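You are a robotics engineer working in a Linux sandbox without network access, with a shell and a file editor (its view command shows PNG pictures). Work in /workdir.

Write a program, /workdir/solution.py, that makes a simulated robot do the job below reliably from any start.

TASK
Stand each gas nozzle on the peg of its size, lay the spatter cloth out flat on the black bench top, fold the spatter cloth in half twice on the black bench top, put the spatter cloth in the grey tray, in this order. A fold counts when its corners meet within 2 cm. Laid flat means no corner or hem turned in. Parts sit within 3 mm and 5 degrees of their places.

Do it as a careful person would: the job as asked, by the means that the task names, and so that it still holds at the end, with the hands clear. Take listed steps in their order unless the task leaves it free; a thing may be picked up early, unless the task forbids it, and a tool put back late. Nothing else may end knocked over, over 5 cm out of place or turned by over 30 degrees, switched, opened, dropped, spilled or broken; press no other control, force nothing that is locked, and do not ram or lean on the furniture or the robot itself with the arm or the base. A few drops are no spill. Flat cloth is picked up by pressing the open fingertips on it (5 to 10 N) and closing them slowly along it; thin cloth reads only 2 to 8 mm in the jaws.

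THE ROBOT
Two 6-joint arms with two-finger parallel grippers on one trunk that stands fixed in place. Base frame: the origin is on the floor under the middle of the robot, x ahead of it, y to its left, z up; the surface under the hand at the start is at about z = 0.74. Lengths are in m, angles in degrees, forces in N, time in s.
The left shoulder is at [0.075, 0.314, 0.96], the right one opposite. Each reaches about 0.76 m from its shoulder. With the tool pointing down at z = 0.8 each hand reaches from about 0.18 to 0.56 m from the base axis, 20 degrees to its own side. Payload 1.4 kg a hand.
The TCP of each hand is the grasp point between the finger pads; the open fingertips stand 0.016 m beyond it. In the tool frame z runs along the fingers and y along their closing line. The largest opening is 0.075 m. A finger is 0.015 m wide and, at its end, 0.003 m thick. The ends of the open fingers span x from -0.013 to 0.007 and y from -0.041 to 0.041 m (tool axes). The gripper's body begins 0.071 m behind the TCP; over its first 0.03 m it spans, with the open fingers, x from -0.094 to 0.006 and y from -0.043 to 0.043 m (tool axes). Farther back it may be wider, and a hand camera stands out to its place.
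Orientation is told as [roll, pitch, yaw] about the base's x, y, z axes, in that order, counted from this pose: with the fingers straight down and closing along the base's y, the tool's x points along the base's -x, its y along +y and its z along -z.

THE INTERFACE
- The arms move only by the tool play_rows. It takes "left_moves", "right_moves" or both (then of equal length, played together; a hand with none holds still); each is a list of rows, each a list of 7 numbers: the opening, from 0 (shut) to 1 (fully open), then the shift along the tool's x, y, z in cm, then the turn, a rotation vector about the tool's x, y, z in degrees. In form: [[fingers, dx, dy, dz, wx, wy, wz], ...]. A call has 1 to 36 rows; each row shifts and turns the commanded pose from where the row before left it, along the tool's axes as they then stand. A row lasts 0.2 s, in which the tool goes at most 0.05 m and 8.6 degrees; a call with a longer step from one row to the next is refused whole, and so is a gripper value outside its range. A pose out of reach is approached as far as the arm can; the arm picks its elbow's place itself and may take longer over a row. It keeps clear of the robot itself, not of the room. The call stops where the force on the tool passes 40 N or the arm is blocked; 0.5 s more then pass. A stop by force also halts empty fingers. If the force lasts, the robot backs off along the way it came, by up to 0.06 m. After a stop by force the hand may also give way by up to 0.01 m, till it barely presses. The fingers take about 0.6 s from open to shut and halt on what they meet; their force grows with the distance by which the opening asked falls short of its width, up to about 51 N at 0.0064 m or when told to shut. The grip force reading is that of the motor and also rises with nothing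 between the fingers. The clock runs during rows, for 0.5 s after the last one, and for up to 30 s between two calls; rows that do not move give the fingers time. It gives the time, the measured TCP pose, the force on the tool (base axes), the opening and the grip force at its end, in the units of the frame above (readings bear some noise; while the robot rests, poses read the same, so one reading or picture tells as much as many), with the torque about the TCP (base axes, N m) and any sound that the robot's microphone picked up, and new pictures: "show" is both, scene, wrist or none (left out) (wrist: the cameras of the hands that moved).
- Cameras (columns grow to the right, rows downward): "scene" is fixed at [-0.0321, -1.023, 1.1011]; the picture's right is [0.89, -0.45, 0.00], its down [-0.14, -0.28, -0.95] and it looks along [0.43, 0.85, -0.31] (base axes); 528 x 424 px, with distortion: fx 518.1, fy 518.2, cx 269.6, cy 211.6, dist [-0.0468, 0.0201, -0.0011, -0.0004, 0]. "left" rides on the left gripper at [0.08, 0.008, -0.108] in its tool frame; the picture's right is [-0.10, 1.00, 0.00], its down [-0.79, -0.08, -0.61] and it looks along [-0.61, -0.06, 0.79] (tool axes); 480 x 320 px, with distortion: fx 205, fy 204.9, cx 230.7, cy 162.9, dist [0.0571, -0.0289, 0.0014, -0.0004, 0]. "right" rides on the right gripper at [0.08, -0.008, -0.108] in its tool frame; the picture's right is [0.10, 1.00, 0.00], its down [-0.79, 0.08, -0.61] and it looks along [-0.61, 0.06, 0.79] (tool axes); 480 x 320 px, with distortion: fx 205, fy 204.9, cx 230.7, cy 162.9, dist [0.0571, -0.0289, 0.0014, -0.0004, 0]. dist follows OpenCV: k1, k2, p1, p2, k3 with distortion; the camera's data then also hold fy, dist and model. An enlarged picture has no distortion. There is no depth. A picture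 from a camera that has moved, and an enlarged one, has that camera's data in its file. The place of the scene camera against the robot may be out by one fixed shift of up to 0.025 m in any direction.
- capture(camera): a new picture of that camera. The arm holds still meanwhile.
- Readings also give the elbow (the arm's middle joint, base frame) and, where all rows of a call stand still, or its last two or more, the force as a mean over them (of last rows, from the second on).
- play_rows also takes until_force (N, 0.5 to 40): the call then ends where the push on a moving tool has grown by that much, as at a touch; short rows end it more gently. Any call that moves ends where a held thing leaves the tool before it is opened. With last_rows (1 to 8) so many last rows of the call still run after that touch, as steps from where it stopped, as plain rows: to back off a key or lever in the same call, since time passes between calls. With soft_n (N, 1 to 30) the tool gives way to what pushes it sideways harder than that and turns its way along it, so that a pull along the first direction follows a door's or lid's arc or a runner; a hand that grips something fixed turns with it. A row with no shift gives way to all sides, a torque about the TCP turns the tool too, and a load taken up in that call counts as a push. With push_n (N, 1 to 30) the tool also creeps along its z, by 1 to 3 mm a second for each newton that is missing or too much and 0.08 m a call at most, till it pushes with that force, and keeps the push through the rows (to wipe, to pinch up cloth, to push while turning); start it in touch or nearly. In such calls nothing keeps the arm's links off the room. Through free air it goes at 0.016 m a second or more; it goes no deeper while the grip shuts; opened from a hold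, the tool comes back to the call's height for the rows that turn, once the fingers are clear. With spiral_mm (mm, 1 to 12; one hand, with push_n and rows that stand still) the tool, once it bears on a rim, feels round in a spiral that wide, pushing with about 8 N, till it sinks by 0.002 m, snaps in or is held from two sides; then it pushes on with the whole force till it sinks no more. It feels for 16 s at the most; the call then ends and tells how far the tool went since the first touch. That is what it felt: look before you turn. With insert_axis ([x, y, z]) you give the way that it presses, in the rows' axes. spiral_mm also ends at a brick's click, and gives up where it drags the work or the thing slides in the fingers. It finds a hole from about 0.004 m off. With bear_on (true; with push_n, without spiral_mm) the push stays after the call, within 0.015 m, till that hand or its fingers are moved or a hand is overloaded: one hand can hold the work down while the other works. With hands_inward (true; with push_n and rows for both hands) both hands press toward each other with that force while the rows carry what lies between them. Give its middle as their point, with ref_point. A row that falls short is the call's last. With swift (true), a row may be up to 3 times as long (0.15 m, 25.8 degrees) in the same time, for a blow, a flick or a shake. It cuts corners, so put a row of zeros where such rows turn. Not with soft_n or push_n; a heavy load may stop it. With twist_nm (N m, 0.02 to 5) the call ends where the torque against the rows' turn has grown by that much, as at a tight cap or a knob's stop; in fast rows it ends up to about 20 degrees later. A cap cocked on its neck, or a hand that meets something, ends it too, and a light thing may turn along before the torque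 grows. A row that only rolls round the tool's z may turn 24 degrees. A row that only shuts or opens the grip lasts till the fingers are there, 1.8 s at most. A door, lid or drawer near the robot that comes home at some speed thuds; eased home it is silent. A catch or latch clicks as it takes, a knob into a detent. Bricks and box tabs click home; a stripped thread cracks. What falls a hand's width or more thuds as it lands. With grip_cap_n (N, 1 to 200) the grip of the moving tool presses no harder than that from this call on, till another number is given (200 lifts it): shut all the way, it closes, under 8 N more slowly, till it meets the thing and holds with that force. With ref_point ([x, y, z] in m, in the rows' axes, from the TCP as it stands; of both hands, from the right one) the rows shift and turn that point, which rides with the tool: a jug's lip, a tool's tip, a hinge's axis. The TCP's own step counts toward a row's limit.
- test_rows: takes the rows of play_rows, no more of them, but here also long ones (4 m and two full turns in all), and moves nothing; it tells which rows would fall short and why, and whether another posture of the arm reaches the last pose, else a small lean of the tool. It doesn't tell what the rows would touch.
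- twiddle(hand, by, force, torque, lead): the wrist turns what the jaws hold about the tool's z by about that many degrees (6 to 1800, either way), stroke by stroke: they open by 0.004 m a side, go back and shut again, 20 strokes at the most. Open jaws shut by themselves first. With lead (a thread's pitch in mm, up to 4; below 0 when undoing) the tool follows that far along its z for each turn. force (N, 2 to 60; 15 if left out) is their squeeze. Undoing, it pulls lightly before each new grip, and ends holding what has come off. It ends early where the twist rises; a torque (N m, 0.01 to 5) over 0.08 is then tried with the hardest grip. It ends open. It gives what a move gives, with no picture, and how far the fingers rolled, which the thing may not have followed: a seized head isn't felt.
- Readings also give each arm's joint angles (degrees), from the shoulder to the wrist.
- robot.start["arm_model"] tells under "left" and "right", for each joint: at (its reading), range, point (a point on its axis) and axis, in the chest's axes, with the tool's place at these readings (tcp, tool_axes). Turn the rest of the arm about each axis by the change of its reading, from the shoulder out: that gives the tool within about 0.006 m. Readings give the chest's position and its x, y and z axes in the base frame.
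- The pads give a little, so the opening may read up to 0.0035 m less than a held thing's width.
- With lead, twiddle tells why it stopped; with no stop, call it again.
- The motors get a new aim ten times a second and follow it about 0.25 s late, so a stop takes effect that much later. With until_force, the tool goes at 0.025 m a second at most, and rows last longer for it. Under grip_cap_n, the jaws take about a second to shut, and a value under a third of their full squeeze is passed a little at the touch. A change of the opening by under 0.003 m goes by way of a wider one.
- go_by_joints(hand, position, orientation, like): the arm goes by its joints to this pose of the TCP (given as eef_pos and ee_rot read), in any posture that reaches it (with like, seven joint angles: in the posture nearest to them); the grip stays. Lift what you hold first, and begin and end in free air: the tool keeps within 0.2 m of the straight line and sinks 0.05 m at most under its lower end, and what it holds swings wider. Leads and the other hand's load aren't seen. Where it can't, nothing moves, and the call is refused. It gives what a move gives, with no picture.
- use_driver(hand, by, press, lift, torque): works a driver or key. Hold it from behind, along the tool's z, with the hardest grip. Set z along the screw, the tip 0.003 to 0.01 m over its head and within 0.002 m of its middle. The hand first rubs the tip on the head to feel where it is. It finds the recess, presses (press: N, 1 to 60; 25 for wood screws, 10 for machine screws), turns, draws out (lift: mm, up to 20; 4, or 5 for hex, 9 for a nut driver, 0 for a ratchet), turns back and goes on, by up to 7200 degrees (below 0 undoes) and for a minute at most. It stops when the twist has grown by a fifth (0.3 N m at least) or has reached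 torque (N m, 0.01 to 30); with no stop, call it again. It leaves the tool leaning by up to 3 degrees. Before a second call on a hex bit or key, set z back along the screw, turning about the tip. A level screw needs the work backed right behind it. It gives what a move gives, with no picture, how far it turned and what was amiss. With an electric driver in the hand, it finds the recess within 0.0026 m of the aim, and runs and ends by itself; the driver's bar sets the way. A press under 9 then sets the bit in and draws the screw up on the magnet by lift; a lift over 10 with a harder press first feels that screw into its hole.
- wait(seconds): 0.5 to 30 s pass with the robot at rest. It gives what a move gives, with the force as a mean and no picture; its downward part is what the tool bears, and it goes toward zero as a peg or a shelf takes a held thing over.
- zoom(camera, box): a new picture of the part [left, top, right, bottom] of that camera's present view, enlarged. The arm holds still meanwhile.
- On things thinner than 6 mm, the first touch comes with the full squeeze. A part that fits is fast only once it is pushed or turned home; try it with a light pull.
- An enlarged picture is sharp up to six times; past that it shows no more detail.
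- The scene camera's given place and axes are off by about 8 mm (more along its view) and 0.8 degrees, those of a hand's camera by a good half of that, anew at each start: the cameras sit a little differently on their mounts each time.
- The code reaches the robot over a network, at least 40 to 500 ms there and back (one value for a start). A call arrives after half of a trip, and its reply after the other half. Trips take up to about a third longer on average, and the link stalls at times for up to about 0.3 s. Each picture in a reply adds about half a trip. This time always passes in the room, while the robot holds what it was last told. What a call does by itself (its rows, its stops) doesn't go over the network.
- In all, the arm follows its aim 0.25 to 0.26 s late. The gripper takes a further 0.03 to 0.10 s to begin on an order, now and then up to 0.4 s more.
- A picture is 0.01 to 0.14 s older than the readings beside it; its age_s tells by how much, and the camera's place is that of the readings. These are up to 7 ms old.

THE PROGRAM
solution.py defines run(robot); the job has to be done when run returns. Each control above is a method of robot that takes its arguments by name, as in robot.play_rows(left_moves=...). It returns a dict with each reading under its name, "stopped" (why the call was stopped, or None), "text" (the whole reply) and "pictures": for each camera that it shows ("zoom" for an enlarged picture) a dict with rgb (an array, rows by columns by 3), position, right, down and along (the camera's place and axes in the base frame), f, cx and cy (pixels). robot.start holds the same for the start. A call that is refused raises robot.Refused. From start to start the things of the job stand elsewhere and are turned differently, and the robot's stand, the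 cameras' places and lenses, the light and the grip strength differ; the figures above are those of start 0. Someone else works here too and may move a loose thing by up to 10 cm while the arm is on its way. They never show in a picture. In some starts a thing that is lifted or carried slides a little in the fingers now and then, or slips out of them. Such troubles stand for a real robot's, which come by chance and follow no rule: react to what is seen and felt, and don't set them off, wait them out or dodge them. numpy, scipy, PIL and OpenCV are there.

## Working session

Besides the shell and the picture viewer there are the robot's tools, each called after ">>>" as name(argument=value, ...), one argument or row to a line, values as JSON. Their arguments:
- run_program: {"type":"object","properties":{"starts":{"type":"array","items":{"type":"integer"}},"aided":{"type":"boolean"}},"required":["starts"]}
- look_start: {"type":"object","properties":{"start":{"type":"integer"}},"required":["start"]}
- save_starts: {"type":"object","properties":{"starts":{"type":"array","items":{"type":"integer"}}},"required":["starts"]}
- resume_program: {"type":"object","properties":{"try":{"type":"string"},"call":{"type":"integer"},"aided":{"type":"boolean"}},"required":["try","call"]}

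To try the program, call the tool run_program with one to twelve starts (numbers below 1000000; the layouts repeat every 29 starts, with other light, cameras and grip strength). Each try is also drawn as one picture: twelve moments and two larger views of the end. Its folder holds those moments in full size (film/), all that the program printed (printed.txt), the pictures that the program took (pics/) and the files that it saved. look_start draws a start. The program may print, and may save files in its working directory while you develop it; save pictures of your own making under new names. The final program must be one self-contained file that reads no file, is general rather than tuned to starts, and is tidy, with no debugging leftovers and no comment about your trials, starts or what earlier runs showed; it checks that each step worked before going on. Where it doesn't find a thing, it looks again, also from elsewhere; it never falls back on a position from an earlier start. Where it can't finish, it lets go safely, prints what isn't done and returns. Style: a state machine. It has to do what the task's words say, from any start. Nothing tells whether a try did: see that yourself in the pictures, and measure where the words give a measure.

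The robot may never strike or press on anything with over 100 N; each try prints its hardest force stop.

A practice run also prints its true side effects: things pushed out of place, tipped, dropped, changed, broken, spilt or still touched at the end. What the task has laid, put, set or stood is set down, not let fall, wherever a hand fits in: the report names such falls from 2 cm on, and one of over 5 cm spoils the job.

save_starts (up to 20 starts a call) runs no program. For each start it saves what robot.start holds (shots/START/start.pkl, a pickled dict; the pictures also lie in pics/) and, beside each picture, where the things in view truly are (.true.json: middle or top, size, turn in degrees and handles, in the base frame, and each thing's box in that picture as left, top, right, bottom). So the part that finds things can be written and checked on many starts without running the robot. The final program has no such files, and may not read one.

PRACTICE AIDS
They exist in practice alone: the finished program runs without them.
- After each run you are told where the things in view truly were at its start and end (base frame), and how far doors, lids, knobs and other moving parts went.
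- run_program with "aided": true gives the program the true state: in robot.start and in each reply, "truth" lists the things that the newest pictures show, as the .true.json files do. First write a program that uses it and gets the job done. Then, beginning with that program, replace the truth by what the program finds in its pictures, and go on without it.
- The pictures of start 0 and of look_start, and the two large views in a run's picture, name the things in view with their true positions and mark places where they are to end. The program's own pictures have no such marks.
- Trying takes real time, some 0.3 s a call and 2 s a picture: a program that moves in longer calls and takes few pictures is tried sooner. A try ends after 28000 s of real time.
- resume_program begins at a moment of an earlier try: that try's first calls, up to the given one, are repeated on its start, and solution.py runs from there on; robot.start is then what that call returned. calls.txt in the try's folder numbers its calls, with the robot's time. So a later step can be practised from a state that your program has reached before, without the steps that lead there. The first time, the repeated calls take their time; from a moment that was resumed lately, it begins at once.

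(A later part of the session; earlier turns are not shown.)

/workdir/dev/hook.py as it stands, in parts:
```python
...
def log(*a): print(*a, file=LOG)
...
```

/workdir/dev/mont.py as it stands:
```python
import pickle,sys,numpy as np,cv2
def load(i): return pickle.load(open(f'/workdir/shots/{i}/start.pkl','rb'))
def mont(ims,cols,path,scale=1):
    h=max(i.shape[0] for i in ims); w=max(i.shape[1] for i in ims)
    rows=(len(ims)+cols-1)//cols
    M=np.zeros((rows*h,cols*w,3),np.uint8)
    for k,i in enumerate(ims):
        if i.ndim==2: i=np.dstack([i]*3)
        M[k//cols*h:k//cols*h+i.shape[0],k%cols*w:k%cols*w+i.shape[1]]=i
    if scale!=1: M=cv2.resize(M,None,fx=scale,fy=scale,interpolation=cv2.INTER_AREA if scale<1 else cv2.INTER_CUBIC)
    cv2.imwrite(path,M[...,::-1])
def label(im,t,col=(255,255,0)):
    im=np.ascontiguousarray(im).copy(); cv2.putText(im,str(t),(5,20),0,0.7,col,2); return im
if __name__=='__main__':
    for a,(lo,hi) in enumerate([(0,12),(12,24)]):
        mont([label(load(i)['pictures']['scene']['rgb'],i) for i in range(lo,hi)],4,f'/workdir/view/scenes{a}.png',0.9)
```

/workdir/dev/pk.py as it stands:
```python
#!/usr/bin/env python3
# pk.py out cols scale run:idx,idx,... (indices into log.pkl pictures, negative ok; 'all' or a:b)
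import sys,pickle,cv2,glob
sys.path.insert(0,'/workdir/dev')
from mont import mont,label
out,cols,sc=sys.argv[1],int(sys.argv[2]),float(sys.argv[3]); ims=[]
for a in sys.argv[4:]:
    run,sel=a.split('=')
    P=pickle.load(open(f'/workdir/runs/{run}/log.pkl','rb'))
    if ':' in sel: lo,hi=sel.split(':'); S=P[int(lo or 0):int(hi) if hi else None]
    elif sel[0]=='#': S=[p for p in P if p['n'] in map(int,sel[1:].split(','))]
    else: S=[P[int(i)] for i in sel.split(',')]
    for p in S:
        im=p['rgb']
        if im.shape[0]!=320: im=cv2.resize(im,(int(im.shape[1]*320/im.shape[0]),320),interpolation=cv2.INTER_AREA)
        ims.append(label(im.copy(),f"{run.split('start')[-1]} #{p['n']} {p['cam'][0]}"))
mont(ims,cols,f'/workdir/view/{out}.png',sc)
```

```bash
cd /workdir; python - <<'E'
import pickle
for s in (16,21,28):
    P=pickle.load(open(f'runs/079_start{s}/log.pkl','rb'))
    print(s,[(p['n'],p['cam'][0],p['box'] is not None) for p in P][:30])
E
```

```text
16 [(1, 'l', False), (2, 'r', False), (5, 'r', False), (8, 'l', False), (9, 's', False), (11, 'l', True), (20, 'r', True), (40, 'l', False), (42, 'l', False), (44, 'l', False), (46, 'l', False), (47, 's', False), (49, 'l', True), (50, 'r', True), (63, 'l', True), (64, 'r', True), (75, 'l', False), (76, 's', False), (78, 'l', True), (79, 'r', True), (92, 'l', True), (93, 'r', True), (104, 'l', False), (105, 's', False), (107, 'l', True), (108, 'r', True), (122, 'l', True), (123, 'r', True), (134, 'l', False), (135, 's', False)]
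21 [(1, 'l', False), (2, 'r', False), (5, 'r', False), (8, 'l', False), (9, 's', False), (11, 'l', True), (20, 'r', True), (41, 'l', False), (42, 's', False), (44, 'l', True), (45, 'r', True), (66, 'l', False), (68, 'l', False), (70, 'l', False), (71, 's', False), (78, 'l', False), (80, 'l', False), (81, 's', False), (83, 'l', True), (84, 'r', True), (105, 'l', False), (106, 's', False), (108, 'l', True), (110, 'l', True), (112, 'l', True), (114, 'l', True), (116, 'l', False), (117, 's', False), (119, 'l', True), (120, 'r', True)]
28 [(1, 'l', False), (2, 'r', False), (5, 'r', False), (8, 'l', False), (10, 'l', False), (11, 's', False), (13, 'l', True), (14, 'r', True), (31, 'r', True), (51, 'l', False), (53, 'l', False), (54, 's', False), (60, 'l', False), (61, 's', False), (63, 'l', True), (64, 'r', True), (87, 'l', False), (89, 'l', False), (91, 'l', False), (93, 'l', False), (94, 's', False), (96, 'l', True), (98, 'l', True), (100, 'l', True), (110, 'r', True), (112, 'r', True), (114, 'r', True), (116, 'r', True), (122, 'l', False), (124, 'l', False)]
```

```bash
cd /workdir; python dev/pk.py a 4 1 '079_start16=#8,9,44,47,75,76,104,105' '079_start21=#8,9,41,42' '079_start28=#8,11,51,54'
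```

```text
(no output)
```

View /workdir/view/a.png

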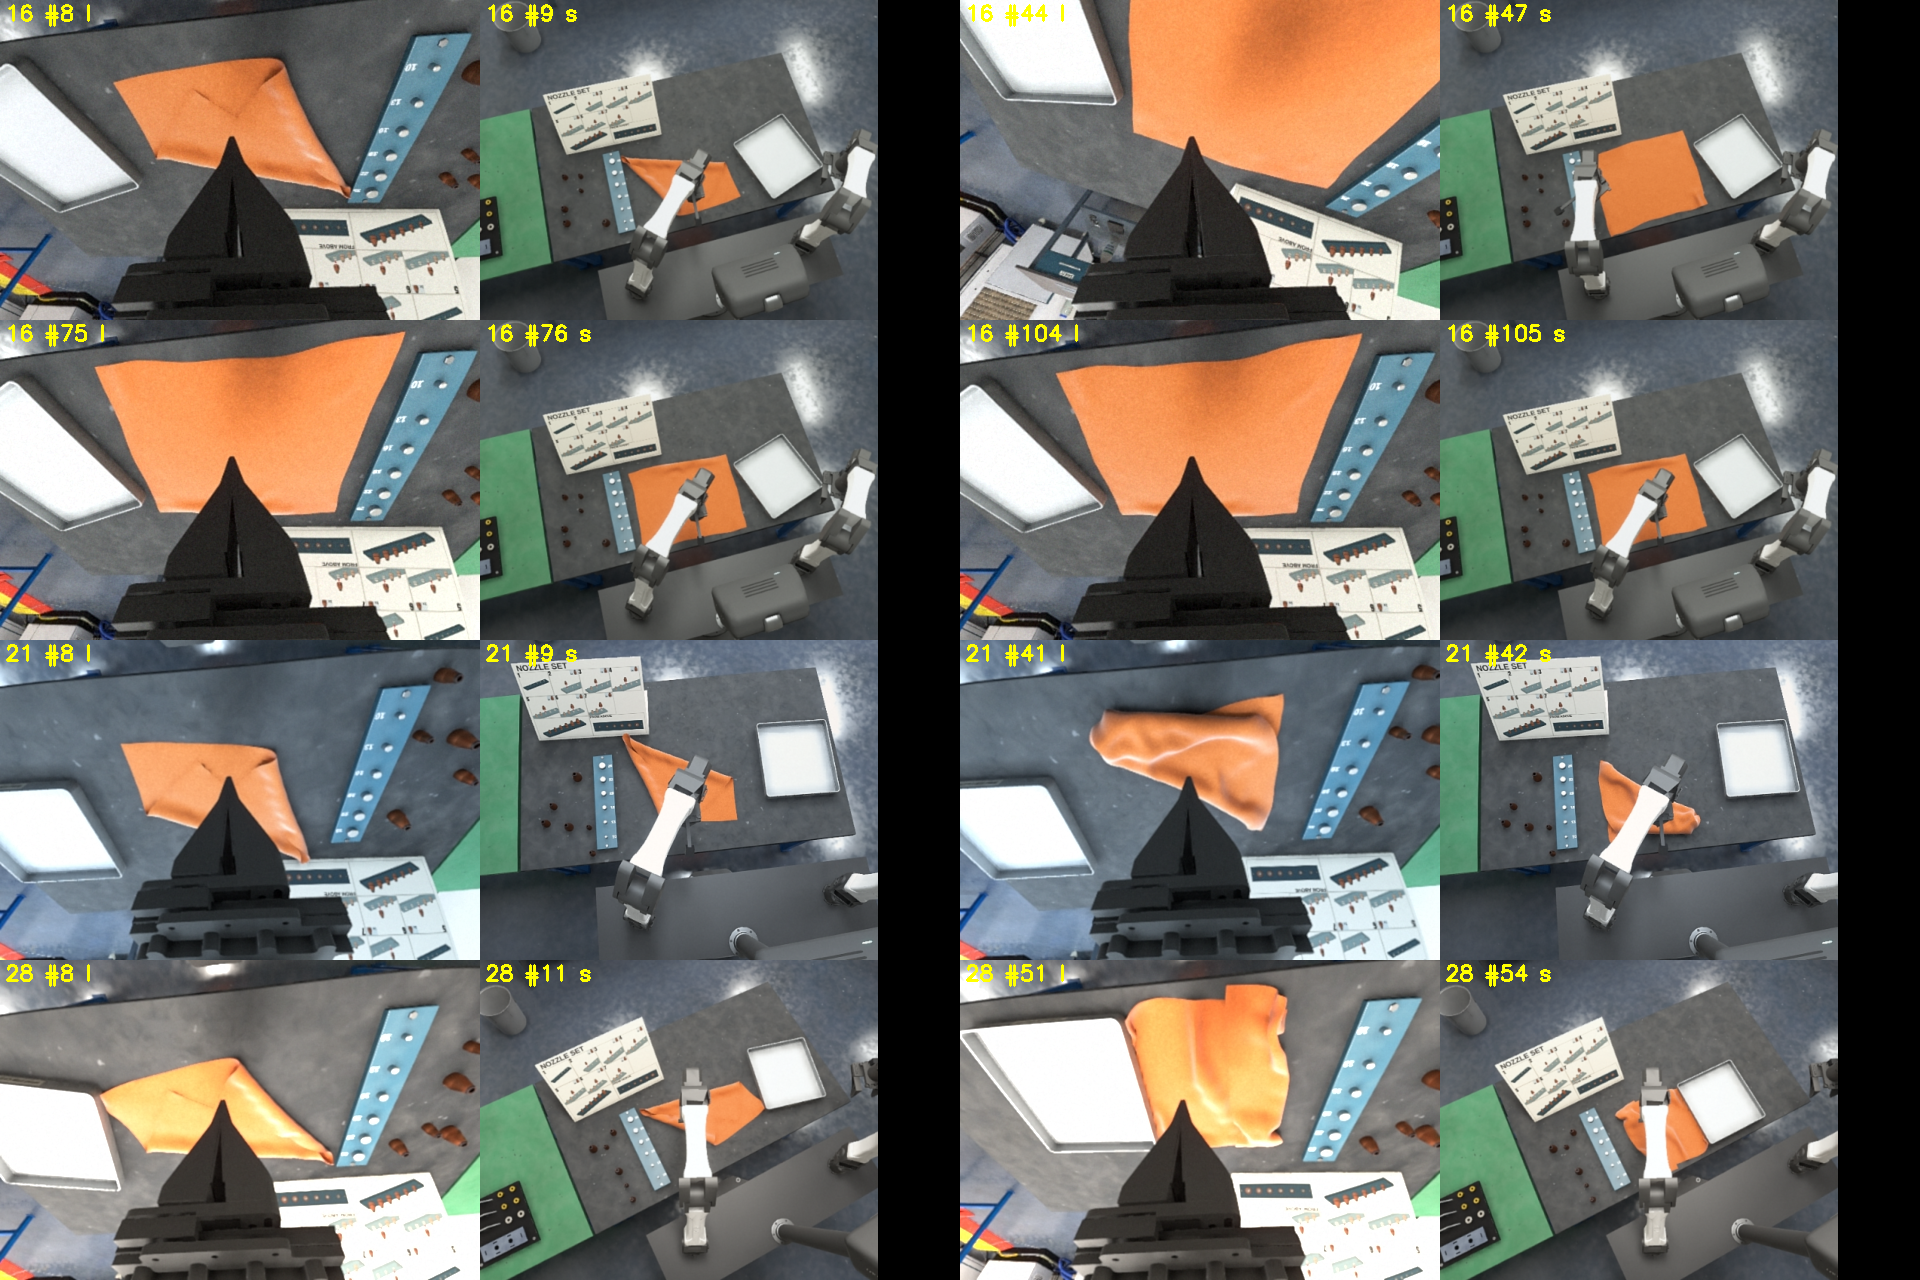

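```bash
cd /workdir; for d in runs/076_start*; do echo == $d; grep -v '^real' $d/printed.txt | cut -c1-150 | head -6; done; sed -n 30,46p runs/079_start21/calls.txt | cut -c1-260; grep -n -B2 -A25 FREE runs/079_start21/log.txt | head -70 | cut -c1-200
```

```text
== runs/076_start1
[-0.006  0.004]
#58 L [2.2][2.9] [-21,-3,-2,2] seen [-26,6,8,5] [9,1,6,1] x [-46,-8] top 10
#110 L [2.2,2.2] [-1,0,-3,5] seen [1,9,6,8] [6,1,3,1] x [-31,-18] top 6
#139 f1 [-6,10][-5,9] imb [-3,2]
  seen [438,177,454,176]
#156 turned [-9,0][-10,0] -30
== runs/076_start10
[-0.006  0.004]
#52 L [2.3][2.3] [-25,-24,-7,4] seen [-38,0,5,1] [13,4,3,1] x [-54,-3] top 25
#101 L [2.3,2.3] [-1,0,-4,4] seen [-7,8,6,5] [1,3,8,1] x [-18,-24] top 7
#123 T the cloth is not held at its middle [-6,-32]
#140 L [2.3,2.3][2.3,2.3] [-2,-86,-2,-54] seen [-8,-72,7,-54] [5,2,5,1] x [11,32] top 40
#184 L [2.3,2.3] [-2,-1,-3,4] seen [-4,12,7,4] [2,3,4,1] x [-25,-17] top 5
== runs/076_start14
[-0.014  0.004]
#50 L [2.2][2.5] [-20,-6,0,-2] seen [-29,6,-1,-5] [4,3,7,3] x [2,-15] top 13
#106 L [2.3,2.3] [-2,-8,-2,-20] seen [-18,1,8,-17] [3,3,2,1] x [-13,-22] top 19
#177 L [0.0,2.3][2.4] [0,4,-3,4] seen [0,14,4,4] [3,3,2,1] x [-16,-18] top 5
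#204 f1 [-5,9][-7,8] imb [-1,0]
  seen [441,178,451,174]
== runs/076_start16
[-0.006  0.004]
#53 L [2.0][2.3] [-18,-4,0,-1] seen [-21,5,-4,0] [5,1,1,2] x [-26,-17] top 12
#95 L [2.6,2.6] [-1,3,-2,4] seen [6,10,3,7] [6,4,3,2] x [-34,-25] top 5
ld_first
    places = self.take_middles(corners)
  File "solution.py", line 1759, in take_middles
== runs/076_start17
[-0.014  0.004]
#57 L [2.0][2.3] [-29,-41,-6,-38] seen [-43,-36,4,-33] [2,3,1,1] x [-14,-7] top 31
#108 L [2.3,2.3] [-2,3,-4,5] seen [151,28,147,4] [1,38,140,0] x [-19,-25] top 5
#111 T the hands do not get to their places
#132 L  [-2,3,-4,5] seen [151,29,147,5] [1,34,143,2] x [-19,-25] top 5
#135 T the hands do not get to their places
== runs/076_start2
[-0.014  0.004]
#51 L [2.5][2.4] [-28,-3,-3,-3] seen [-26,7,4,-4] [2,3,1,1] x [-37,-26] top 17
#100 L [2.5,2.7] [0,0,-4,5] seen [4,12,4,6] [2,3,2,0] x [-20,-31] top 6
#124 f1 [-7,10][-4,6] imb [-4,2]
  seen [441,177,453,173]
#141 turned [-12,1][-8,1] -35
== runs/076_start20
[-0.006  0.004]
#55 L [2.4][2.4] [-18,-2,-1,0] seen [-13,0,7,-1] [4,2,2,1] x [-21,-13] top 12
#81 f1 [-11,4][-8,10] imb [-2,4]
  seen [439,175,444,177]
#98 turned [-5,-8][-11,-5] -10
#135 held [2.8,6.4] [[40,23],[40,27]] half [239,222] L [-41,-18] z [17,20] far 531
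== runs/076_start24
[-0.014  0.004]
#57 L [2.0][2.4] [-15,-5,-4,-4] seen [-23,1,6,-1] [3,2,6,1] x [-21,-11] top 13
#99 L [2.2,2.4] [-1,0,-5,4] seen [-5,6,4,5] [0,3,7,1] x [-21,-20] top 6
#123 f1 [-5,11][-4,8] imb [-6,4]
  seen [435,177,464,180]
#149 turned [-11,-2][-8,-2] -10
== runs/076_start3
[-0.006  0.004]
#46 L [1.9][2.2] [-49,-5,-6,-124] seen [-6,3,0,-14] [73,5,2,2] x [85,-16] top 35
#54 T a corner of the cloth is not where it was
#64 L  [-49,-5,-6,-124] seen [-11,0,0,-11] [75,7,2,2] x [85,-16] top 35
#72 T a corner of the cloth is not where it was
#82 L  [-49,-5,-6,-124] seen [-11,5,0,-9] [77,4,3,3] x [85,-16] top 35
== runs/076_start5
[-0.014  0.004]
#53 L [2.7][2.3] [-17,-5,-4,0] seen [-15,8,9,-1] [9,5,2,2] x [-44,-6] top 10
#97 L [2.7,2.7] [-2,2,-6,4] seen [-3,14,7,6] [11,2,3,2] x [-35,-15] top 5
#157 L [0.0,2.3][3.0] [-2,0,-5,4] seen [2,5,8,7] [5,1,2,1] x [-31,-26] top 5
#180 f1 [-6,7][-3,6] imb [-3,4]
  seen [441,175,456,185]
== runs/076_start6
[-0.006  0.004]
#53 L [2.3][2.3] [-24,-43,-2,2] seen [-45,-21,1,3] [5,0,2,0] x [-28,4] top 28
#103 L [2.6,2.6] [-99,-45,-24,0] seen [-65,15,-34,-1] [9,2,6,1] x [-51,11] top 29
#148 L [3.6,2.3] [-95,-32,-28,3] seen [-48,20,-24,2] [5,4,2,1] x [-43,-3] top 29
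#192 L [2.3,2.3] [-97,-37,-74,2] seen [-65,8,-39,1] [8,2,1,1] x [-26,11] top 23
== runs/076_start9
[-0.014  0.004]
#54 L [2.4][2.4] [-19,-4,-1,2] seen [-19,-2,4,3] [8,7,0,2] x [-48,-10] top 12
#98 L [2.4,2.0] [0,3,-3,4] seen [5,10,3,5] [5,4,2,2] x [-31,-21] top 5
#123 f1 [-7,9][-3,10] imb [1,5]
  seen [440,180,453,172]
#140 turned [-8,-4][-11,0] -15
30 54.7 s play_rows
31 56.1 s play_rows
32 57.4 s play_rows
33 61.4 s play_rows
34 62.5 s play_rows
35 64.1 s play_rows
36 70.5 s play_rows
37 73.0 s play_rows
38 74.5 s play_rows
39 77.6 s play_rows
40 80.2 s play_rows
41 80.3 s capture
42 80.7 s capture
43 84.4 s play_rows
44 84.6 s zoom
45 84.9 s zoom
46 86.3 s play_rows
41-#34 t=62.5 play_rows {'left_moves': 2, 'right_moves': 2} | l [0.6309, 0.2429, 1.1075] [-4.3, -63.0, -1.0] F[-4.0, -10.6, -0.9] w0.0034 25.0 | r [0.6288, -0.0633, 1.0897] [5.1, -60.3, 2.6] F[2.0, 12
42-#35 t=64.1 play_rows {'left_moves': 2, 'right_moves': 2} | l [0.6301, 0.2286, 1.1063] [-9.7, -63.0, 0.6] F[0.3, -1.6, -1.0] w0.0032 24.3 | r [0.6271, -0.0539, 1.0862] [7.9, -59.6, 2.4] F[0.6, 1.8, 
43:#35 FREE Traceback (most recent call last):
44-  File "solution.py", line 2157, in run
45-    state = state()
46-  File "solution.py", line 2211, in lay_flat
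47-    self.cloth.lay_flat(self.outline)
48-    ~~~~~~~~~~~~~~~~~~~^^^^^^^^^^^^^^
49-  File "solution.py", line 1795, in lay_flat
50-    self.drape(span, leads)
51-    ~~~~~~~~~~^^^^^^^^^^^^^
52-  File "solution.py", line 1756, in drape
53-    self.carry(self.hands, [
54-    ~~~~~~~~~~^^^^^^^^^^^^^^
55-        self.abreast([(self.near + x + lead * (height < 0.2), self.middle + arm.side * (span - less) / 2)
56-        ^^^^^^^^^^^^^^^^^^^^^^^^^^^^^^^^^^^^^^^^^^^^^^^^^^^^^^^^^^^^^^^^^^^^^^^^^^^^^^^^^^^^^^^^^^^^^^^^^
57-                      for arm, lead in zip(self.arms, leads)], height, [pointing(0)] * 2)
58-                      ^^^^^^^^^^^^^^^^^^^^^^^^^^^^^^^^^^^^^^^^^^^^^^^^^^^^^^^^^^^^^^^^^^^
59-        for x, height, less in path], step)
60-        ^^^^^^^^^^^^^^^^^^^^^^^^^^^^^^^^^^^
61-  File "solution.py", line 1678, in carry
62-    hands.go(legs, 0.0, step)
63-    ~~~~~~~~^^^^^^^^^^^^^^^^^
64-  File "solution.py", line 1142, in go
65-    raise Trouble(f'a move was stopped: {stopped}')
66-<run_path>.Trouble: a move was stopped: stopped in row 2 (left hand): the arm was blocked; the commanded pose is now the measured one
67-
68-#36 t=70.5 play_rows {'left_moves': 33, 'right_moves': 33} | l [0.3524, 0.2292, 0.8218] [-7.9, -63.4, -0.5] F[-0.3, -3.0, 1.5] w0.0032 24.9 | r [0.3385, -0.0465, 0.8133] [7.8, -59.3, 1.6] F[0.7, 1.
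--
113-#73 t=136.8 play_rows {'right_moves': 2} | r [0.3025, -0.0783, 0.8745] [1.2, 0.8, -11.2] F[-0.4, -0.9, 0.3] w0.045 0.1 {'right hand out of reach, approached as far as the arm can': 'row 1 (row 1: 
114-#74 t=137.7 play_rows {'right_moves': 2} | r [0.3025, -0.0782, 0.8746] [1.2, 0.8, -11.2] F[-1.1, -1.2, 0.6] w0.045 0.1 {'right hand out of reach, approached as far as the arm can': 'row 1 (row 1: 
115:#74 FREE Traceback (most recent call last):
116-  File "solution.py", line 2157, in run
117-    state = state()
118-  File "solution.py", line 2211, in lay_flat
119-    self.cloth.lay_flat(self.outline)
120-    ~~~~~~~~~~~~~~~~~~~^^^^^^^^^^^^^^
121-  File "solution.py", line 1791, in lay_flat
122-    span, leads = self.take_turned_hem(*turned)
123-                  ~~~~~~~~~~~~~~~~~~~~^^^^^^^^^
124-  File "solution.py", line 1723, in take_turned_hem
125-    self.take({first: flap}, self.FLAP)
126-    ~~~~~~~~~^^^^^^^^^^^^^^^^^^^^^^^^^^
127-  File "solution.py", line 1666, in take
128-    hands.hover([pinch.goal(arm, corners[arm]) for arm in todo], 0.075, pinch.opening)
129-    ~~~~~~~~~~~^^^^^^^^^^^^^^^^^^^^^^^^^^^^^^^^^^^^^^^^^^^^^^^^^^^^^^^^^^^^^^^^^^^^^^^
130-  File "solution.py", line 1157, in hover
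131-    self.go(legs + [ends], opening / FULL_OPENING, 0.045)
132-    ~~~~~~~^^^^^^^^^^^^^^^^^^^^^^^^^^^^^^^^^^^^^^^^^^^^^^
133-  File "solution.py", line 1147, in go
134-    raise Trouble('the hands do not get to their places')
135-<run_path>.Trouble: the hands do not get to their places
136-
137-#75 t=138.6 play_rows {'right_moves': 11} | r [0.3026, -0.0782, 0.8746] [1.2, 0.8, -11.2] F[-0.7, -1.2, 0.0] w0.045 0.0 {'right hand out of reach, approached as far as the arm can': 'row 1 (row 1:
138-#76 t=141.5 play_rows {'right_moves': 11} | r [0.2282, -0.48, 0.9558] [-0.1, 0.0, -23.3] F[-0.9, 1.7, -0.9] w0.075 0.0 {'stops so far': 1}
139-#77 t=143.0 play_rows {'left_moves': 3} | l [0.2928, 0.0913, 0.9917] [1.0, -0.9, 1.3] F[1.9, -1.6, 0.7] w0.0 44.3 {'stops so far': 1}
140-#78 t=143.0 capture {'camera': 'left'}
--
183-#113 t=219.2 play_rows {'left_moves': 10} | l [0.2976, 0.0883, 0.8696] [-1.7, -1.3, 70.4] F[1.2, -1.5, -0.3] w0.045 0.1 {'stops so far': 1}
184-#114 t=219.2 zoom {'camera': 'left', 'box': [102, 0, 345, 161]}
185:#114 FREE Traceback (most recent call last):
186-  File "solution.py", line 2157, in run
187-    state = state()
188-  File "solution.py", line 2211, in lay_flat
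189-    self.cloth.lay_flat(self.outline)
190-    ~~~~~~~~~~~~~~~~~~~^^^^^^^^^^^^^^
191-  File "solution.py", line 1791, in lay_flat
192-    span, leads = self.take_turned_hem(*turned)
193-                  ~~~~~~~~~~~~~~~~~~~~^^^^^^^^^
194-  File "solution.py", line 1723, in take_turned_hem
```

```bash
cd /workdir; python dev/pk.py a 4 1 '079_start21=#11,20' '079_start28=#13,14,31' '079_start16=#11,20'; sed -n 1,42p runs/079_start21/log.txt | cut -c1-190; ls shots | head -40; ls shots/21 shots/21/pics; cat shots/21/pics/*scene.true.json | head -c 2500
```

```text
#1 t=0.0 capture {'camera': 'left'}
#2 t=0.0 capture {'camera': 'right'}
shed 0.044
#3 t=2.1 play_rows {'left_moves': 4} | l [0.2285, 0.4845, 0.9613] [2.2, -1.2, 25.2] F[-1.7, -2.2, -2.1] w0.075 0.1
#4 t=5.2 play_rows {'right_moves': 12} | r [0.3741, -0.1518, 1.0055] [3.5, 1.6, -77.7] F[-0.7, 0.3, -0.8] w0.0 44.8
#5 t=5.2 capture {'camera': 'right'}
#6 t=8.1 play_rows {'right_moves': 9} | r [0.2225, -0.4777, 0.9561] [0.5, 0.8, -24.1] F[-0.2, 1.7, 0.4] w0.0749 0.1
#7 t=10.6 play_rows {'left_moves': 9} | l [0.3, 0.1324, 0.9929] [1.3, -2.2, 0.6] F[-1.6, 1.4, -2.1] w0.0 40.7
#8 t=10.6 capture {'camera': 'left'}
#9 t=10.6 capture {'camera': 'scene'}
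#9 flat sides [215, 138, 417, 324] c0 [477, 116, 4] 0.52 28
   corners [[477, 116, 744], [351, -58, 741], [393, 73, 742], [729, 320, 752]]
#10 t=14.5 play_rows {'left_moves': 9} | l [0.4926, 0.0999, 0.8343] [2.4, -0.3, -50.5] F[-4.6, 2.5, 0.4] w0.0448 0.1
#11 t=14.5 zoom {'camera': 'left', 'box': [71, 31, 326, 201]}
#12 t=16.5 play_rows {'left_moves': 2} | l [0.4894, 0.1331, 0.7945] [1.9, 0.7, -47.1] F[3.5, -2.2, 0.1] w0.0448 0.0
#13 t=17.6 play_rows {'left_moves': 2} | l [0.4962, 0.1324, 0.7827] [2.7, -1.0, -46.8] F[0.4, 0.0, 1.2] w0.0448 0.1
#14 t=18.5 play_rows {'left_moves': 1} | l [0.4966, 0.1335, 0.7798] [2.7, -1.0, -46.9] F[0.1, -0.1, 0.6] w0.0448 0.1
#15 t=21.6 play_rows {'left_moves': 12} | l [0.4935, 0.1358, 0.7585] [1.7, -0.3, -46.8] F[-0.1, 0.0, 7.7] w0.0448 0.0
#16 t=29.7 play_rows {'left_moves': 12} | l [0.4947, 0.1379, 0.7588] [2.2, -0.2, -46.8] F[-2.3, 0.5, 9.2] w0.0032 24.4
#17 t=31.0 play_rows {'left_moves': 3} | l [0.4945, 0.1383, 0.761] [2.2, 0.0, -46.7] F[-0.1, 0.0, 3.7] w0.0032 24.6
#17 pinch [('l', 3.2)]
   tips off [[0, 4, 1]]
#18 t=33.8 play_rows {'left_moves': 10} | l [0.4548, 0.2468, 0.8686] [2.1, 0.2, -24.0] F[1.6, -0.8, 0.3] w0.0032 24.0
#19 t=37.1 play_rows {'right_moves': 12} | r [0.3552, -0.0492, 0.8279] [0.1, 1.0, -3.5] F[-1.3, -1.8, -0.2] w0.0448 0.0
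#20 t=37.1 zoom {'camera': 'right', 'box': [58, 0, 347, 193]}
#21 t=38.7 play_rows {'right_moves': 3} | r [0.3771, -0.0028, 0.8014] [1.3, -0.7, 12.0] F[-2.4, -2.4, 0.6] w0.0448 0.1
#22 t=40.0 play_rows {'right_moves': 3} | r [0.3747, -0.0009, 0.7701] [0.9, 0.0, 13.1] F[1.3, 1.7, 1.0] w0.0448 0.0
#23 t=40.9 play_rows {'right_moves': 1} | r [0.3742, -0.001, 0.769] [1.0, 0.3, 13.1] F[-0.1, -0.6, 0.4] w0.0448 0.0
#24 t=44.0 play_rows {'right_moves': 12} | r [0.3738, -0.0019, 0.7593] [0.4, 0.5, 13.0] F[-1.4, -0.7, 11.6] w0.0448 0.1
#25 t=45.3 play_rows {'right_moves': 3} | r [0.3737, -0.0017, 0.7597] [0.3, 0.5, 13.0] F[-0.5, -0.6, 9.0] w0.0448 0.1
#26 t=46.7 play_rows {'right_moves': 3} | r [0.3737, -0.0015, 0.7595] [-0.5, 0.4, 13.1] F[-1.1, -0.2, 8.4] w0.0448 0.1
#27 t=48.0 play_rows {'right_moves': 3} | r [0.3737, -0.0014, 0.7596] [-0.7, 0.5, 13.1] F[-1.4, -0.8, 6.7] w0.0448 0.1
#28 t=50.7 play_rows {'right_moves': 12} | r [0.3747, -0.0045, 0.7617] [-1.5, 0.7, 12.9] F[1.7, 1.5, -0.1] w0.0169 0.5 {'stopped': 'stopped in row 7 (right hand): the held thing left the too
#29 t=52.2 play_rows {'right_moves': 4} | r [0.3749, -0.0036, 0.7594] [-1.7, 0.4, 13.1] F[-0.8, -1.3, 7.7] w0.0171 0.4
#30 t=54.7 play_rows {'right_moves': 6} | r [0.3759, -0.0038, 0.7601] [-1.8, 0.3, 13.1] F[-1.3, -1.1, 8.0] w0.003 58.6
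#31 t=56.1 play_rows {'right_moves': 3} | r [0.3756, -0.0025, 0.7611] [-1.4, 0.4, 13.0] F[-2.7, -1.7, 1.4] w0.003 59.1
#31 pinch [('r', 3.0)]
   tips off [[2, 0, 6]]
#32 t=57.4 play_rows {'right_moves': 3} | r [0.3737, -0.0043, 0.8122] [-2.0, 1.4, 13.0] F[1.4, 1.0, -0.6] w0.003 58.8
#33 t=61.4 play_rows {'left_moves': 16, 'right_moves': 16} | l [0.6229, 0.2356, 1.1018] [-6.0, -61.9, -1.0] F[-3.5, -5.8, -0.6] w0.0032 24.8 | r [0.6195, -0.0578, 1.0911] [6.3, -58.9, 2.8] F
#34 t=62.5 play_rows {'left_moves': 2, 'right_moves': 2} | l [0.6309, 0.2429, 1.1075] [-4.3, -63.0, -1.0] F[-4.0, -10.6, -0.9] w0.0034 25.0 | r [0.6288, -0.0633, 1.0897] [5.1, -60.3, 2.6] F[
#35 t=64.1 play_rows {'left_moves': 2, 'right_moves': 2} | l [0.6301, 0.2286, 1.1063] [-9.7, -63.0, 0.6] F[0.3, -1.6, -1.0] w0.0032 24.3 | r [0.6271, -0.0539, 1.0862] [7.9, -59.6, 2.4] F[0.6
0
1
10
11
12
13
14
15
16
17
18
19
2
20
21
22
23
24
25
26
27
28
3
4
5
6
7
8
9
shots/21:
pics
start.pkl

shots/21/pics:
000_left.json
000_left.png
000_left.true.json
000_right.json
000_right.png
000_right.true.json
000_scene.json
000_scene.png
000_scene.true.json
{"time_s": 0.0, "things": [{"name": "ten millimetre gas nozzle", "centre": [0.378, 0.471, 0.756], "size": [0.017, 0.017, 0.033], "yaw": 170.0, "tilt": 0, "foot_top_z": [0.74, 0.773], "box": [140, 245, 148, 253]}, {"name": "thirteen millimetre gas nozzle", "centre": [0.285, 0.463, 0.758], "size": [0.02, 0.02, 0.036], "yaw": 46.0, "tilt": 0, "foot_top_z": [0.74, 0.776], "box": [144, 278, 153, 287]}, {"name": "sixteen millimetre gas nozzle", "centre": [0.468, 0.596, 0.759], "size": [0.023, 0.023, 0.038], "yaw": -119.0, "tilt": 0, "foot_top_z": [0.74, 0.778], "box": [91, 216, 103, 226]}, {"name": "nineteen millimetre gas nozzle", "centre": [0.408, 0.623, 0.761], "size": [0.026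, 0.026, 0.041], "yaw": 20.0, "tilt": 0, "foot_top_z": [0.74, 0.781], "box": [81, 238, 94, 249]}, {"name": "twenty-two millimetre gas nozzle", "centre": [0.387, 0.542, 0.762], "size": [0.029, 0.029, 0.044], "yaw": 0.0, "tilt": 0, "foot_top_z": [0.74, 0.784], "box": [111, 242, 124, 254]}, {"name": "twenty-five millimetre gas nozzle", "centre": [0.571, 0.507, 0.763], "size": [0.032, 0.032, 0.046], "yaw": -29.0, "tilt": 0, "foot_top_z": [0.74, 0.786], "box": [123, 175, 136, 188]}, {"name": "spatter cloth", "centre": [0.515, 0.141, 0.745], "corners": [[0.503, -0.064, 0.746], [0.729, 0.32, 0.752], [0.698, 0.326, 0.758], [0.351, -0.058, 0.741]], "top_z": 0.768, "own_corners": [[0.477, 0.116, 0.744], [0.351, -0.058, 0.741], [0.393, 0.073, 0.742], [0.729, 0.32, 0.752]], "lies_open": 0.52, "box": [188, 124, 336, 240]}, {"name": "black bench top", "top": [0.6, 0.12, 0.74], "size": [1.18, 0.68], "yaw": -90.0}, {"name": "grey tray", "top": [0.555, -0.311, 0.744], "size": [0.254, 0.274], "yaw": -92.0}]}
```

View /workdir/view/a.png

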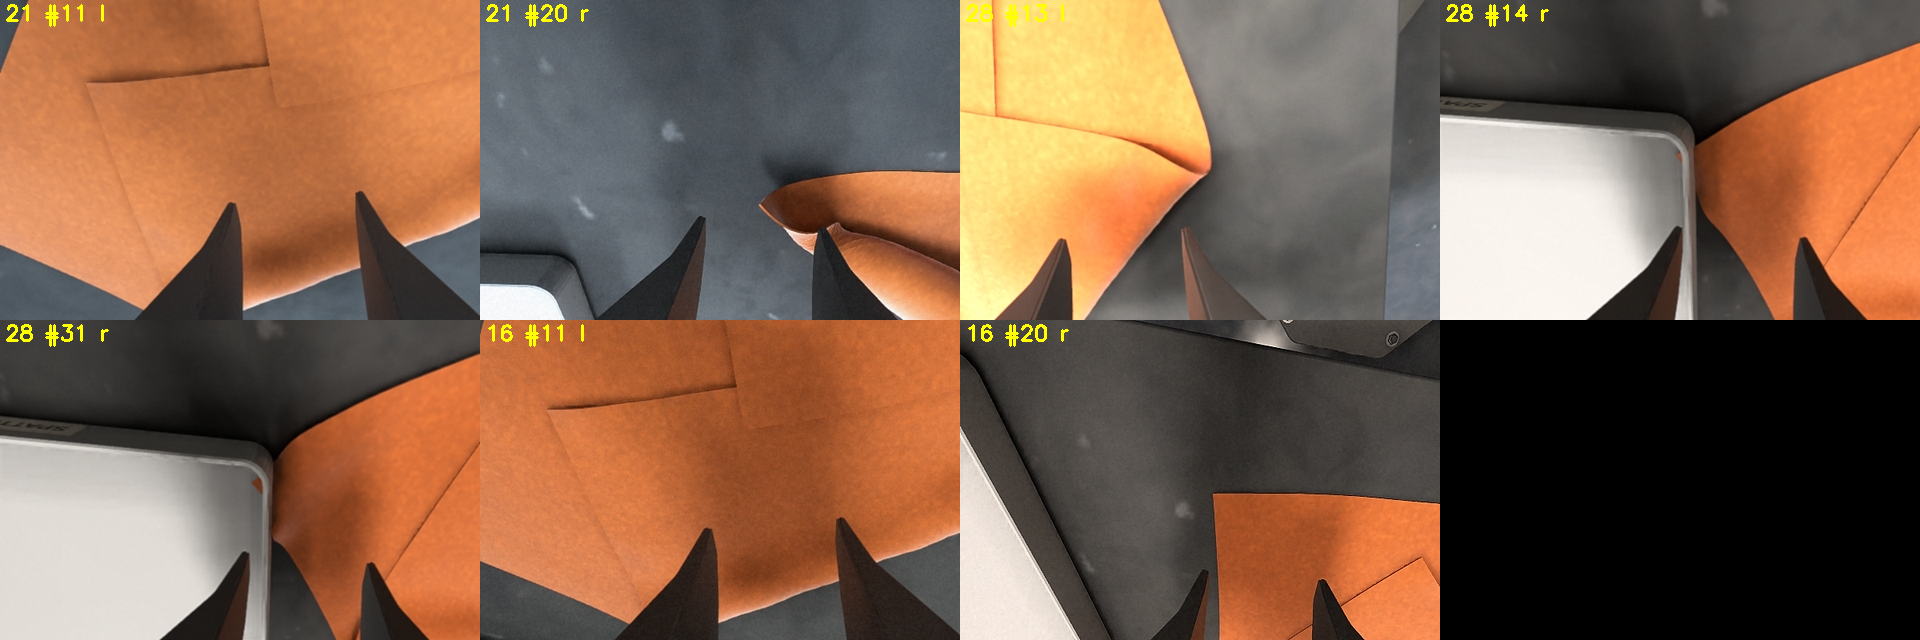

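```bash
cd /workdir; grep -n -i "tray" dev/y*.py dev/x*.py | grep -v "find_tray\|^dev/yj\|room.tray = " | cut -c1-200 | head -40; grep -l "tray" runs/*/printed.txt | tr '\n' ' '
```

```text
dev/y15.py:23:        mid, yaw = W.turn_to_tray(c); k = K('t2'); both(f'#{y.spy.n} t2', gaps2(k))
dev/y15.py:25:    W.put_in_tray(c, side); y.R.look(); y.R.park(); both(f'#{y.spy.n} tray', y.pws[-1], gaps2(K()))
dev/y19.py:28:    mid, yaw = W.turn_to_tray(c); k = K('t2'); both(f'#{y.spy.n} t2', gaps2(k))
dev/y19.py:30:    W.put_in_tray(c); y.R.look(); y.R.park(); both(f'#{y.spy.n} tray', y.pws[-1], gaps2(K()))
dev/y5.py:49:    t = W.room.tray; way = np.array([0, -1.0]); end = np.array([np.clip(t.p[0], W.near + .1, W.near + .2), W.middle - .1]); s = end - way * (hang + .04)
dev/y6.py:53:    W.put_in_tray(c); y.R.look(); y.R.park(); both(f'#{y.spy.n} tray', y.pws[-1], gaps2(K()))
dev/ycl.py:50:    W.put_in_tray(c); y.R.look(); y.R.park(); both(f'#{y.spy.n} tray', y.pws[-1], gaps2(K()))
dev/x13.py:11:    to_tray(x, c, .05, .035, V[1])
dev/xlib.py:240:def to_tray(x, c, op, d, mode, share=.5):
dev/xlib.py:242:    x.link.picture('scene'); T = x.spy.truth['grey tray']; mid = np.array(T['centre'][:2]) + off; u = direction(T['yaw'])
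dev/xlib.py:260:    c = x.cloth('tray')[:, :2]; both('gaps', mm(c - c.mean(0)))
runs/004_start21/printed.txt runs/032_start5/printed.txt runs/033_start5/printed.txt runs/046_start24/printed.txt runs/048_start24/printed.txt runs/068_start10/printed.txt runs/076_start10/printed.txt runs/076_start20/printed.txt runs/076_start24/printed.txt runs/076_start5/printed.txt runs/076_start9/printed.txt runs/079_start1/printed.txt runs/079_start10/printed.txt runs/079_start14/printed.txt runs/079_start16/printed.txt runs/079_start17/printed.txt runs/079_start2/printed.txt runs/079_start21/printed.txt runs/079_start24/printed.txt runs/079_start28/printed.txt runs/079_start3/printed.txt runs/079_start5/printed.txt runs/079_start6/printed.txt 
```

```bash
cd /workdir; for s in 1 2 5 10 24 14 3; do echo == $s; cut -c1-150 runs/079_start$s/printed.txt | grep -v "^real" | tail -9; done; cat dev/ylib.py | head -80
```

```text
== 1
comb 0.044
#74 L[-10,-2,-1,3] s[426,367,452,356]b10 x[-16,-7]339 2.2 2.2 2.2/2.2
#111 L[0,2,-3,4] s[439,369,451,359]b6 x[-29,-7]335 2.2/2.2
#135 f1 [-7,11][-6,10] imb[0,1] s[173,440,179,458]b9 turn_l 2.5/2.5
#194 f2 y-16 M17 [-2,4,9][15,5,8][9,7,3] 2.9/5.0
#213  w M17 [11,4,6][17,3,5][10,7,3]
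#225  w M20 [13,3,7][19,1,6][11,7,3]
#247 q M19 [10,2,7][19,1,5][12,5,3] s[163,206,182,225]b43 put_in
#268 tray M23 [-5,3,10][16,-5,10][10,2,7] out126 seen121 11.5
== 2
#106 f1 [-9,8][-3,4] imb[-5,3] s[178,443,176,441]b14 turn_l 2.2/2.2
#155 f2 y-35 M19 [5,15,12][6,15,5][4,3,2] 3.9/5.0
#174  w M20 [8,15,11][9,17,4][7,4,2]
#186  w M22 [8,16,13][11,18,4][8,5,3]
#192 q M22 [7,17,13][10,19,4][8,5,3] s[201,191,187,183]b39 wipe
#210  w M24 [8,15,13][14,19,4][9,4,3]
#222  w M24 [7,15,14][14,20,4][10,4,3]
#228 q M24 [6,15,14][13,20,3][10,5,3] s[203,189,187,184]b33 wipe
Not done: fold the cloth twice; put the cloth in the tray
== 5
shed 0.031
#46 L[-16,0,0,2] s[428,353,448,356]b3 x[-56,-7]318 2.7 2.7
#68 f1 [-5,4][-31,23] imb[-2,0] s[182,439,176,452]b9 turn_l 2.3/2.3
#118 f2 y-11 M45 [20,26,14][24,24,14][23,39,3] 2.7/2.3
#137  w M46 [28,15,11][29,10,9][32,33,1]
#149  w M51 [29,14,9][29,10,7][34,38,1]
#172 q M50 [29,15,9][30,8,7][35,36,1] s[185,216,173,215]b13 put_in
#192 tray M29 [-21,1,11][-16,-7,10][3,15,7] out98 seen129 6.8
== 10
shed 0.044
#44 L[-14,-5,-95,-40] s[416,357,380,358]b5 x[-41,-5]301 2.3 2.3
#83 L[0,0,-7,5] s[437,357,434,365]b10 x[-21,-13]336 2.3/2.3
#105 f1 [-5,11][1,10] imb[-2,8] s[178,436,177,451]b9 turn_l 2.3/2.3
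#154 f2 y-15 M19 [-10,-3,8][1,8,10][8,1,3] 2.3/5.9
#173  w M14 [7,11,3][4,10,2][7,2,3]
#185  w M15 [11,10,3][4,9,2][8,1,3]
#208 q M10 [8,6,3][4,9,2][8,1,3] s[174,211,178,217]b12 put_in
#227 tray M17 [-13,11,8][-10,11,7][3,3,7] out101 seen116 12.9
== 24
comb 0.031
#50 L[-17,-1,-4,-2] s[421,353,445,348]b4 x[-42,0]326 2.0 2.4
#81 L[-1,3,-2,4] s[437,360,445,359]b6 x[-31,-19]328 1.9/2.4
#107 f1 [-6,10][-8,9] imb[0,0] s[176,437,174,458]b8 turn_l 2.6/2.6
#170 f2 y-13 M13 [-4,7,5][-4,12,3][7,8,3] 3.1/2.0
#190  w M17 [0,17,4][-2,15,3][8,8,3]
#202  w M18 [1,17,4][0,16,3][9,8,3]
#225 q M18 [-1,17,4][0,16,3][9,8,3] s[197,218,190,207]b11 put_in
#243 tray M18 [-7,17,8][-3,15,7][6,9,6] out101 seen122 11.9
== 14
comb 0.031
#46 L[-23,1,-1,-5] s[420,356,446,342]b7 x[-38,3]329 2.2 2.3
#84 L[-25,-42,-4,-4] s[410,337,446,347]b3 x[-9,-6]320 2.3/2.3
#107 L[-2,-126,-63,-109] s[416,266,441,269]b8 x[309,292]70 2.4/2.4
#139 L[0,-138,-48,-162] s[410,272,440,258]b8 x[254,238]47 2.4/2.2
#173 L[-38,-103,-11,-177] s[411,300,445,262]b8 x[67,76]281 2.3/0.0 1.9
#206 L[-29,-108,-18,-179] s[409,287,436,259]b11 x[44,20]239 2.5/4.7
Not done: lay the cloth flat; fold the cloth once; fold the cloth twice; put the cloth in the tray
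== 3
comb 0.031
#67 L[0,1,-1,3] s[443,362,446,360]b8 x[-22,-6]338 2.2 2.4 2.2/2.2
fold_first: the cloth is not held at its middle
#96 L[-10,-83,1,-64] s[428,270,447,289]b7 x[-5,22]285 2.2/2.1
#130 L[-6,-121,-57,-90] s[412,271,436,284]b14 x[324,302]70 2.2/0.0 2.2
#158 L[0,-136,-57,-94] s[424,281,442,284]b15 x[273,255]31 3.4/2.2
#178 L[-37,-128,-14,-181] s[408,284,443,247]b7 x[72,69]265 2.4/2.4
#208 L[-21,-108,-3,-111] s[436,301,442,296]b10 x[27,32]269 2.1/2.2
Not done: lay the cloth flat; fold the cloth once; fold the cloth twice; put the cloth in the tray

import glob, re
def mm(v): return (np.array(v, float) * 1000).round().astype(int).tolist()
def m1(v): return (np.array(v, float) * 1000).round(1).tolist()
def wrap(cls, name, after=None, before=None):
    f = getattr(cls, name)
    def g(self, *a, **k):
        if before: before(self, *a, **k)
        r = f(self, *a, **k)
        if after: after(self, r, *a, **k)
        return r
    g.__name__ = name; setattr(cls, name, g)
class Y:
    def __init__(s, robot):
        s.spy = Spy(robot)
        s.k = int(re.findall(r'start(\d+)', os.getcwd())[-1])
    def calibrate(s):
        old = sorted(glob.glob(f'/workdir/runs/*_start{s.k}/cal.pkl'))
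        if old:
            s.L.offsets, s.L.shift, s.R.offsets, s.R.shift, pose = pickle.load(open(old[-1], 'rb')); s.strip = Strip(*pose)
        else:
            v = Survey(s.L, s.R); v.make(); s.strip = v.strip
            pickle.dump((s.L.offsets, s.L.shift, s.R.offsets, s.R.shift, s.strip.pose), open('cal.pkl', 'wb'))
        s.room = Room(s.strip)
    def cloth(s, tag='', say=both):
        s.link.picture('scene'); c = s.spy.thing('spatter'); k = np.array(c['own_corners'])
        d = lambda i, j: mm(k[i, :2] - k[j, :2])
        if tag.startswith('f1'): t = f'gaps {d(0,3)} {d(1,2)}'
        elif tag.startswith('f2'): t = f'max {max(mm([length(a-b) for a in k for b in k]))} 0-1 {d(0,1)} 3-2 {d(3,2)} 0-3 {d(0,3)} 1-2 {d(1,2)}'
        else: t = f'sides {mm([length(k[i] - k[i-3]) for i in range(4)])} c0 {mm(k[0]-[0,0,.74])}'
        say(f'#{s.spy.n}', tag, t, c['lies_open'], mm(c['top_z'] - .74)); log('   corners', mm(k))
        return k
def run(robot):
    global y
    y = Y(robot)
    try: go(y)
    except Trouble as t: both(f'#{y.spy.n} TROUBLE', t); log(traceback.format_exc())
    except Exception: both(traceback.format_exc()[-900:])
    y.spy.save(); both('real', round(time.time() - T0))
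def pinch_note(h, r, goals, *a, **k):
    both(f'#{y.spy.n} pinch', [(arm.name[0], m1(arm.width)) for arm in h.arms])
    log('   tips off', [mm(arm.tips() - at(g[0], BENCH)) for arm, g in zip(h.arms, goals)])
wrap(Hands, 'pinch', pinch_note)
```

```bash
cd /workdir; python - <<'E'
import pickle,json,glob,numpy as np
for s in range(29):
    T={}
    for f in glob.glob(f'shots/{s}/pics/*.true.json'):
        for t in json.load(open(f))['things']: T[t['name']]=t
    c=np.array(T['spatter cloth']['own_corners'])[:,:2]; t=T.get('grey tray')
    if not t: print(s,'no tray'); continue
    a=np.radians(t['yaw']); R=np.array([[np.cos(a),np.sin(a)],[-np.sin(a),np.cos(a)]])
    d=np.abs((c-np.array(t.get('top',t.get('centre')))[:2])@R.T)-np.array(t['size'][:2])/2
    print(s,int(1000*d.max(1).min()),end='; ')
for s in (2,1):
    P=pickle.load(open(f'runs/079_start{s}/log.pkl','rb'))
    print(s,[(p['n'],p['cam'][0],p['box'] is not None) for p in P][-26:])
E
```

```text
0 22; 1 51; 2 41; 3 55; 4 113; 5 61; 6 119; 7 69; 8 90; 9 118; 10 111; 11 43; 12 60; 13 21; 14 108; 15 -2; 16 96; 17 85; 18 131; 19 78; 20 101; 21 118; 22 56; 23 61; 24 76; 25 147; 26 48; 27 23; 28 -3; 2 [(128, 's', False), (130, 'l', True), (131, 'r', True), (142, 'l', False), (143, 'r', False), (145, 'l', False), (146, 'r', False), (149, 'l', False), (150, 'r', False), (151, 'l', False), (152, 's', False), (155, 's', False), (158, 'r', False), (173, 'l', True), (174, 's', False), (185, 'l', True), (186, 's', False), (191, 'r', False), (192, 's', False), (194, 'r', False), (209, 'l', True), (210, 's', False), (221, 'l', True), (222, 's', False), (227, 'r', False), (228, 's', False)]
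1 [(154, 'l', False), (156, 'l', False), (157, 's', False), (159, 'l', True), (160, 'r', True), (170, 'l', False), (171, 'r', False), (173, 'l', False), (174, 'r', False), (177, 'l', False), (178, 'r', False), (179, 'l', False), (180, 's', False), (194, 's', False), (197, 'r', False), (212, 'l', True), (213, 's', False), (224, 'l', True), (225, 's', False), (230, 'r', False), (231, 's', False), (246, 'r', False), (247, 's', False), (249, 'r', True), (267, 'r', False), (268, 's', False)]
```

```bash
cd /workdir; python dev/pk.py a 4 1 '079_start2=#151,158,185,191' '079_start1=#179,197,224,230,246,249,267'
```

```text
(no output)
```

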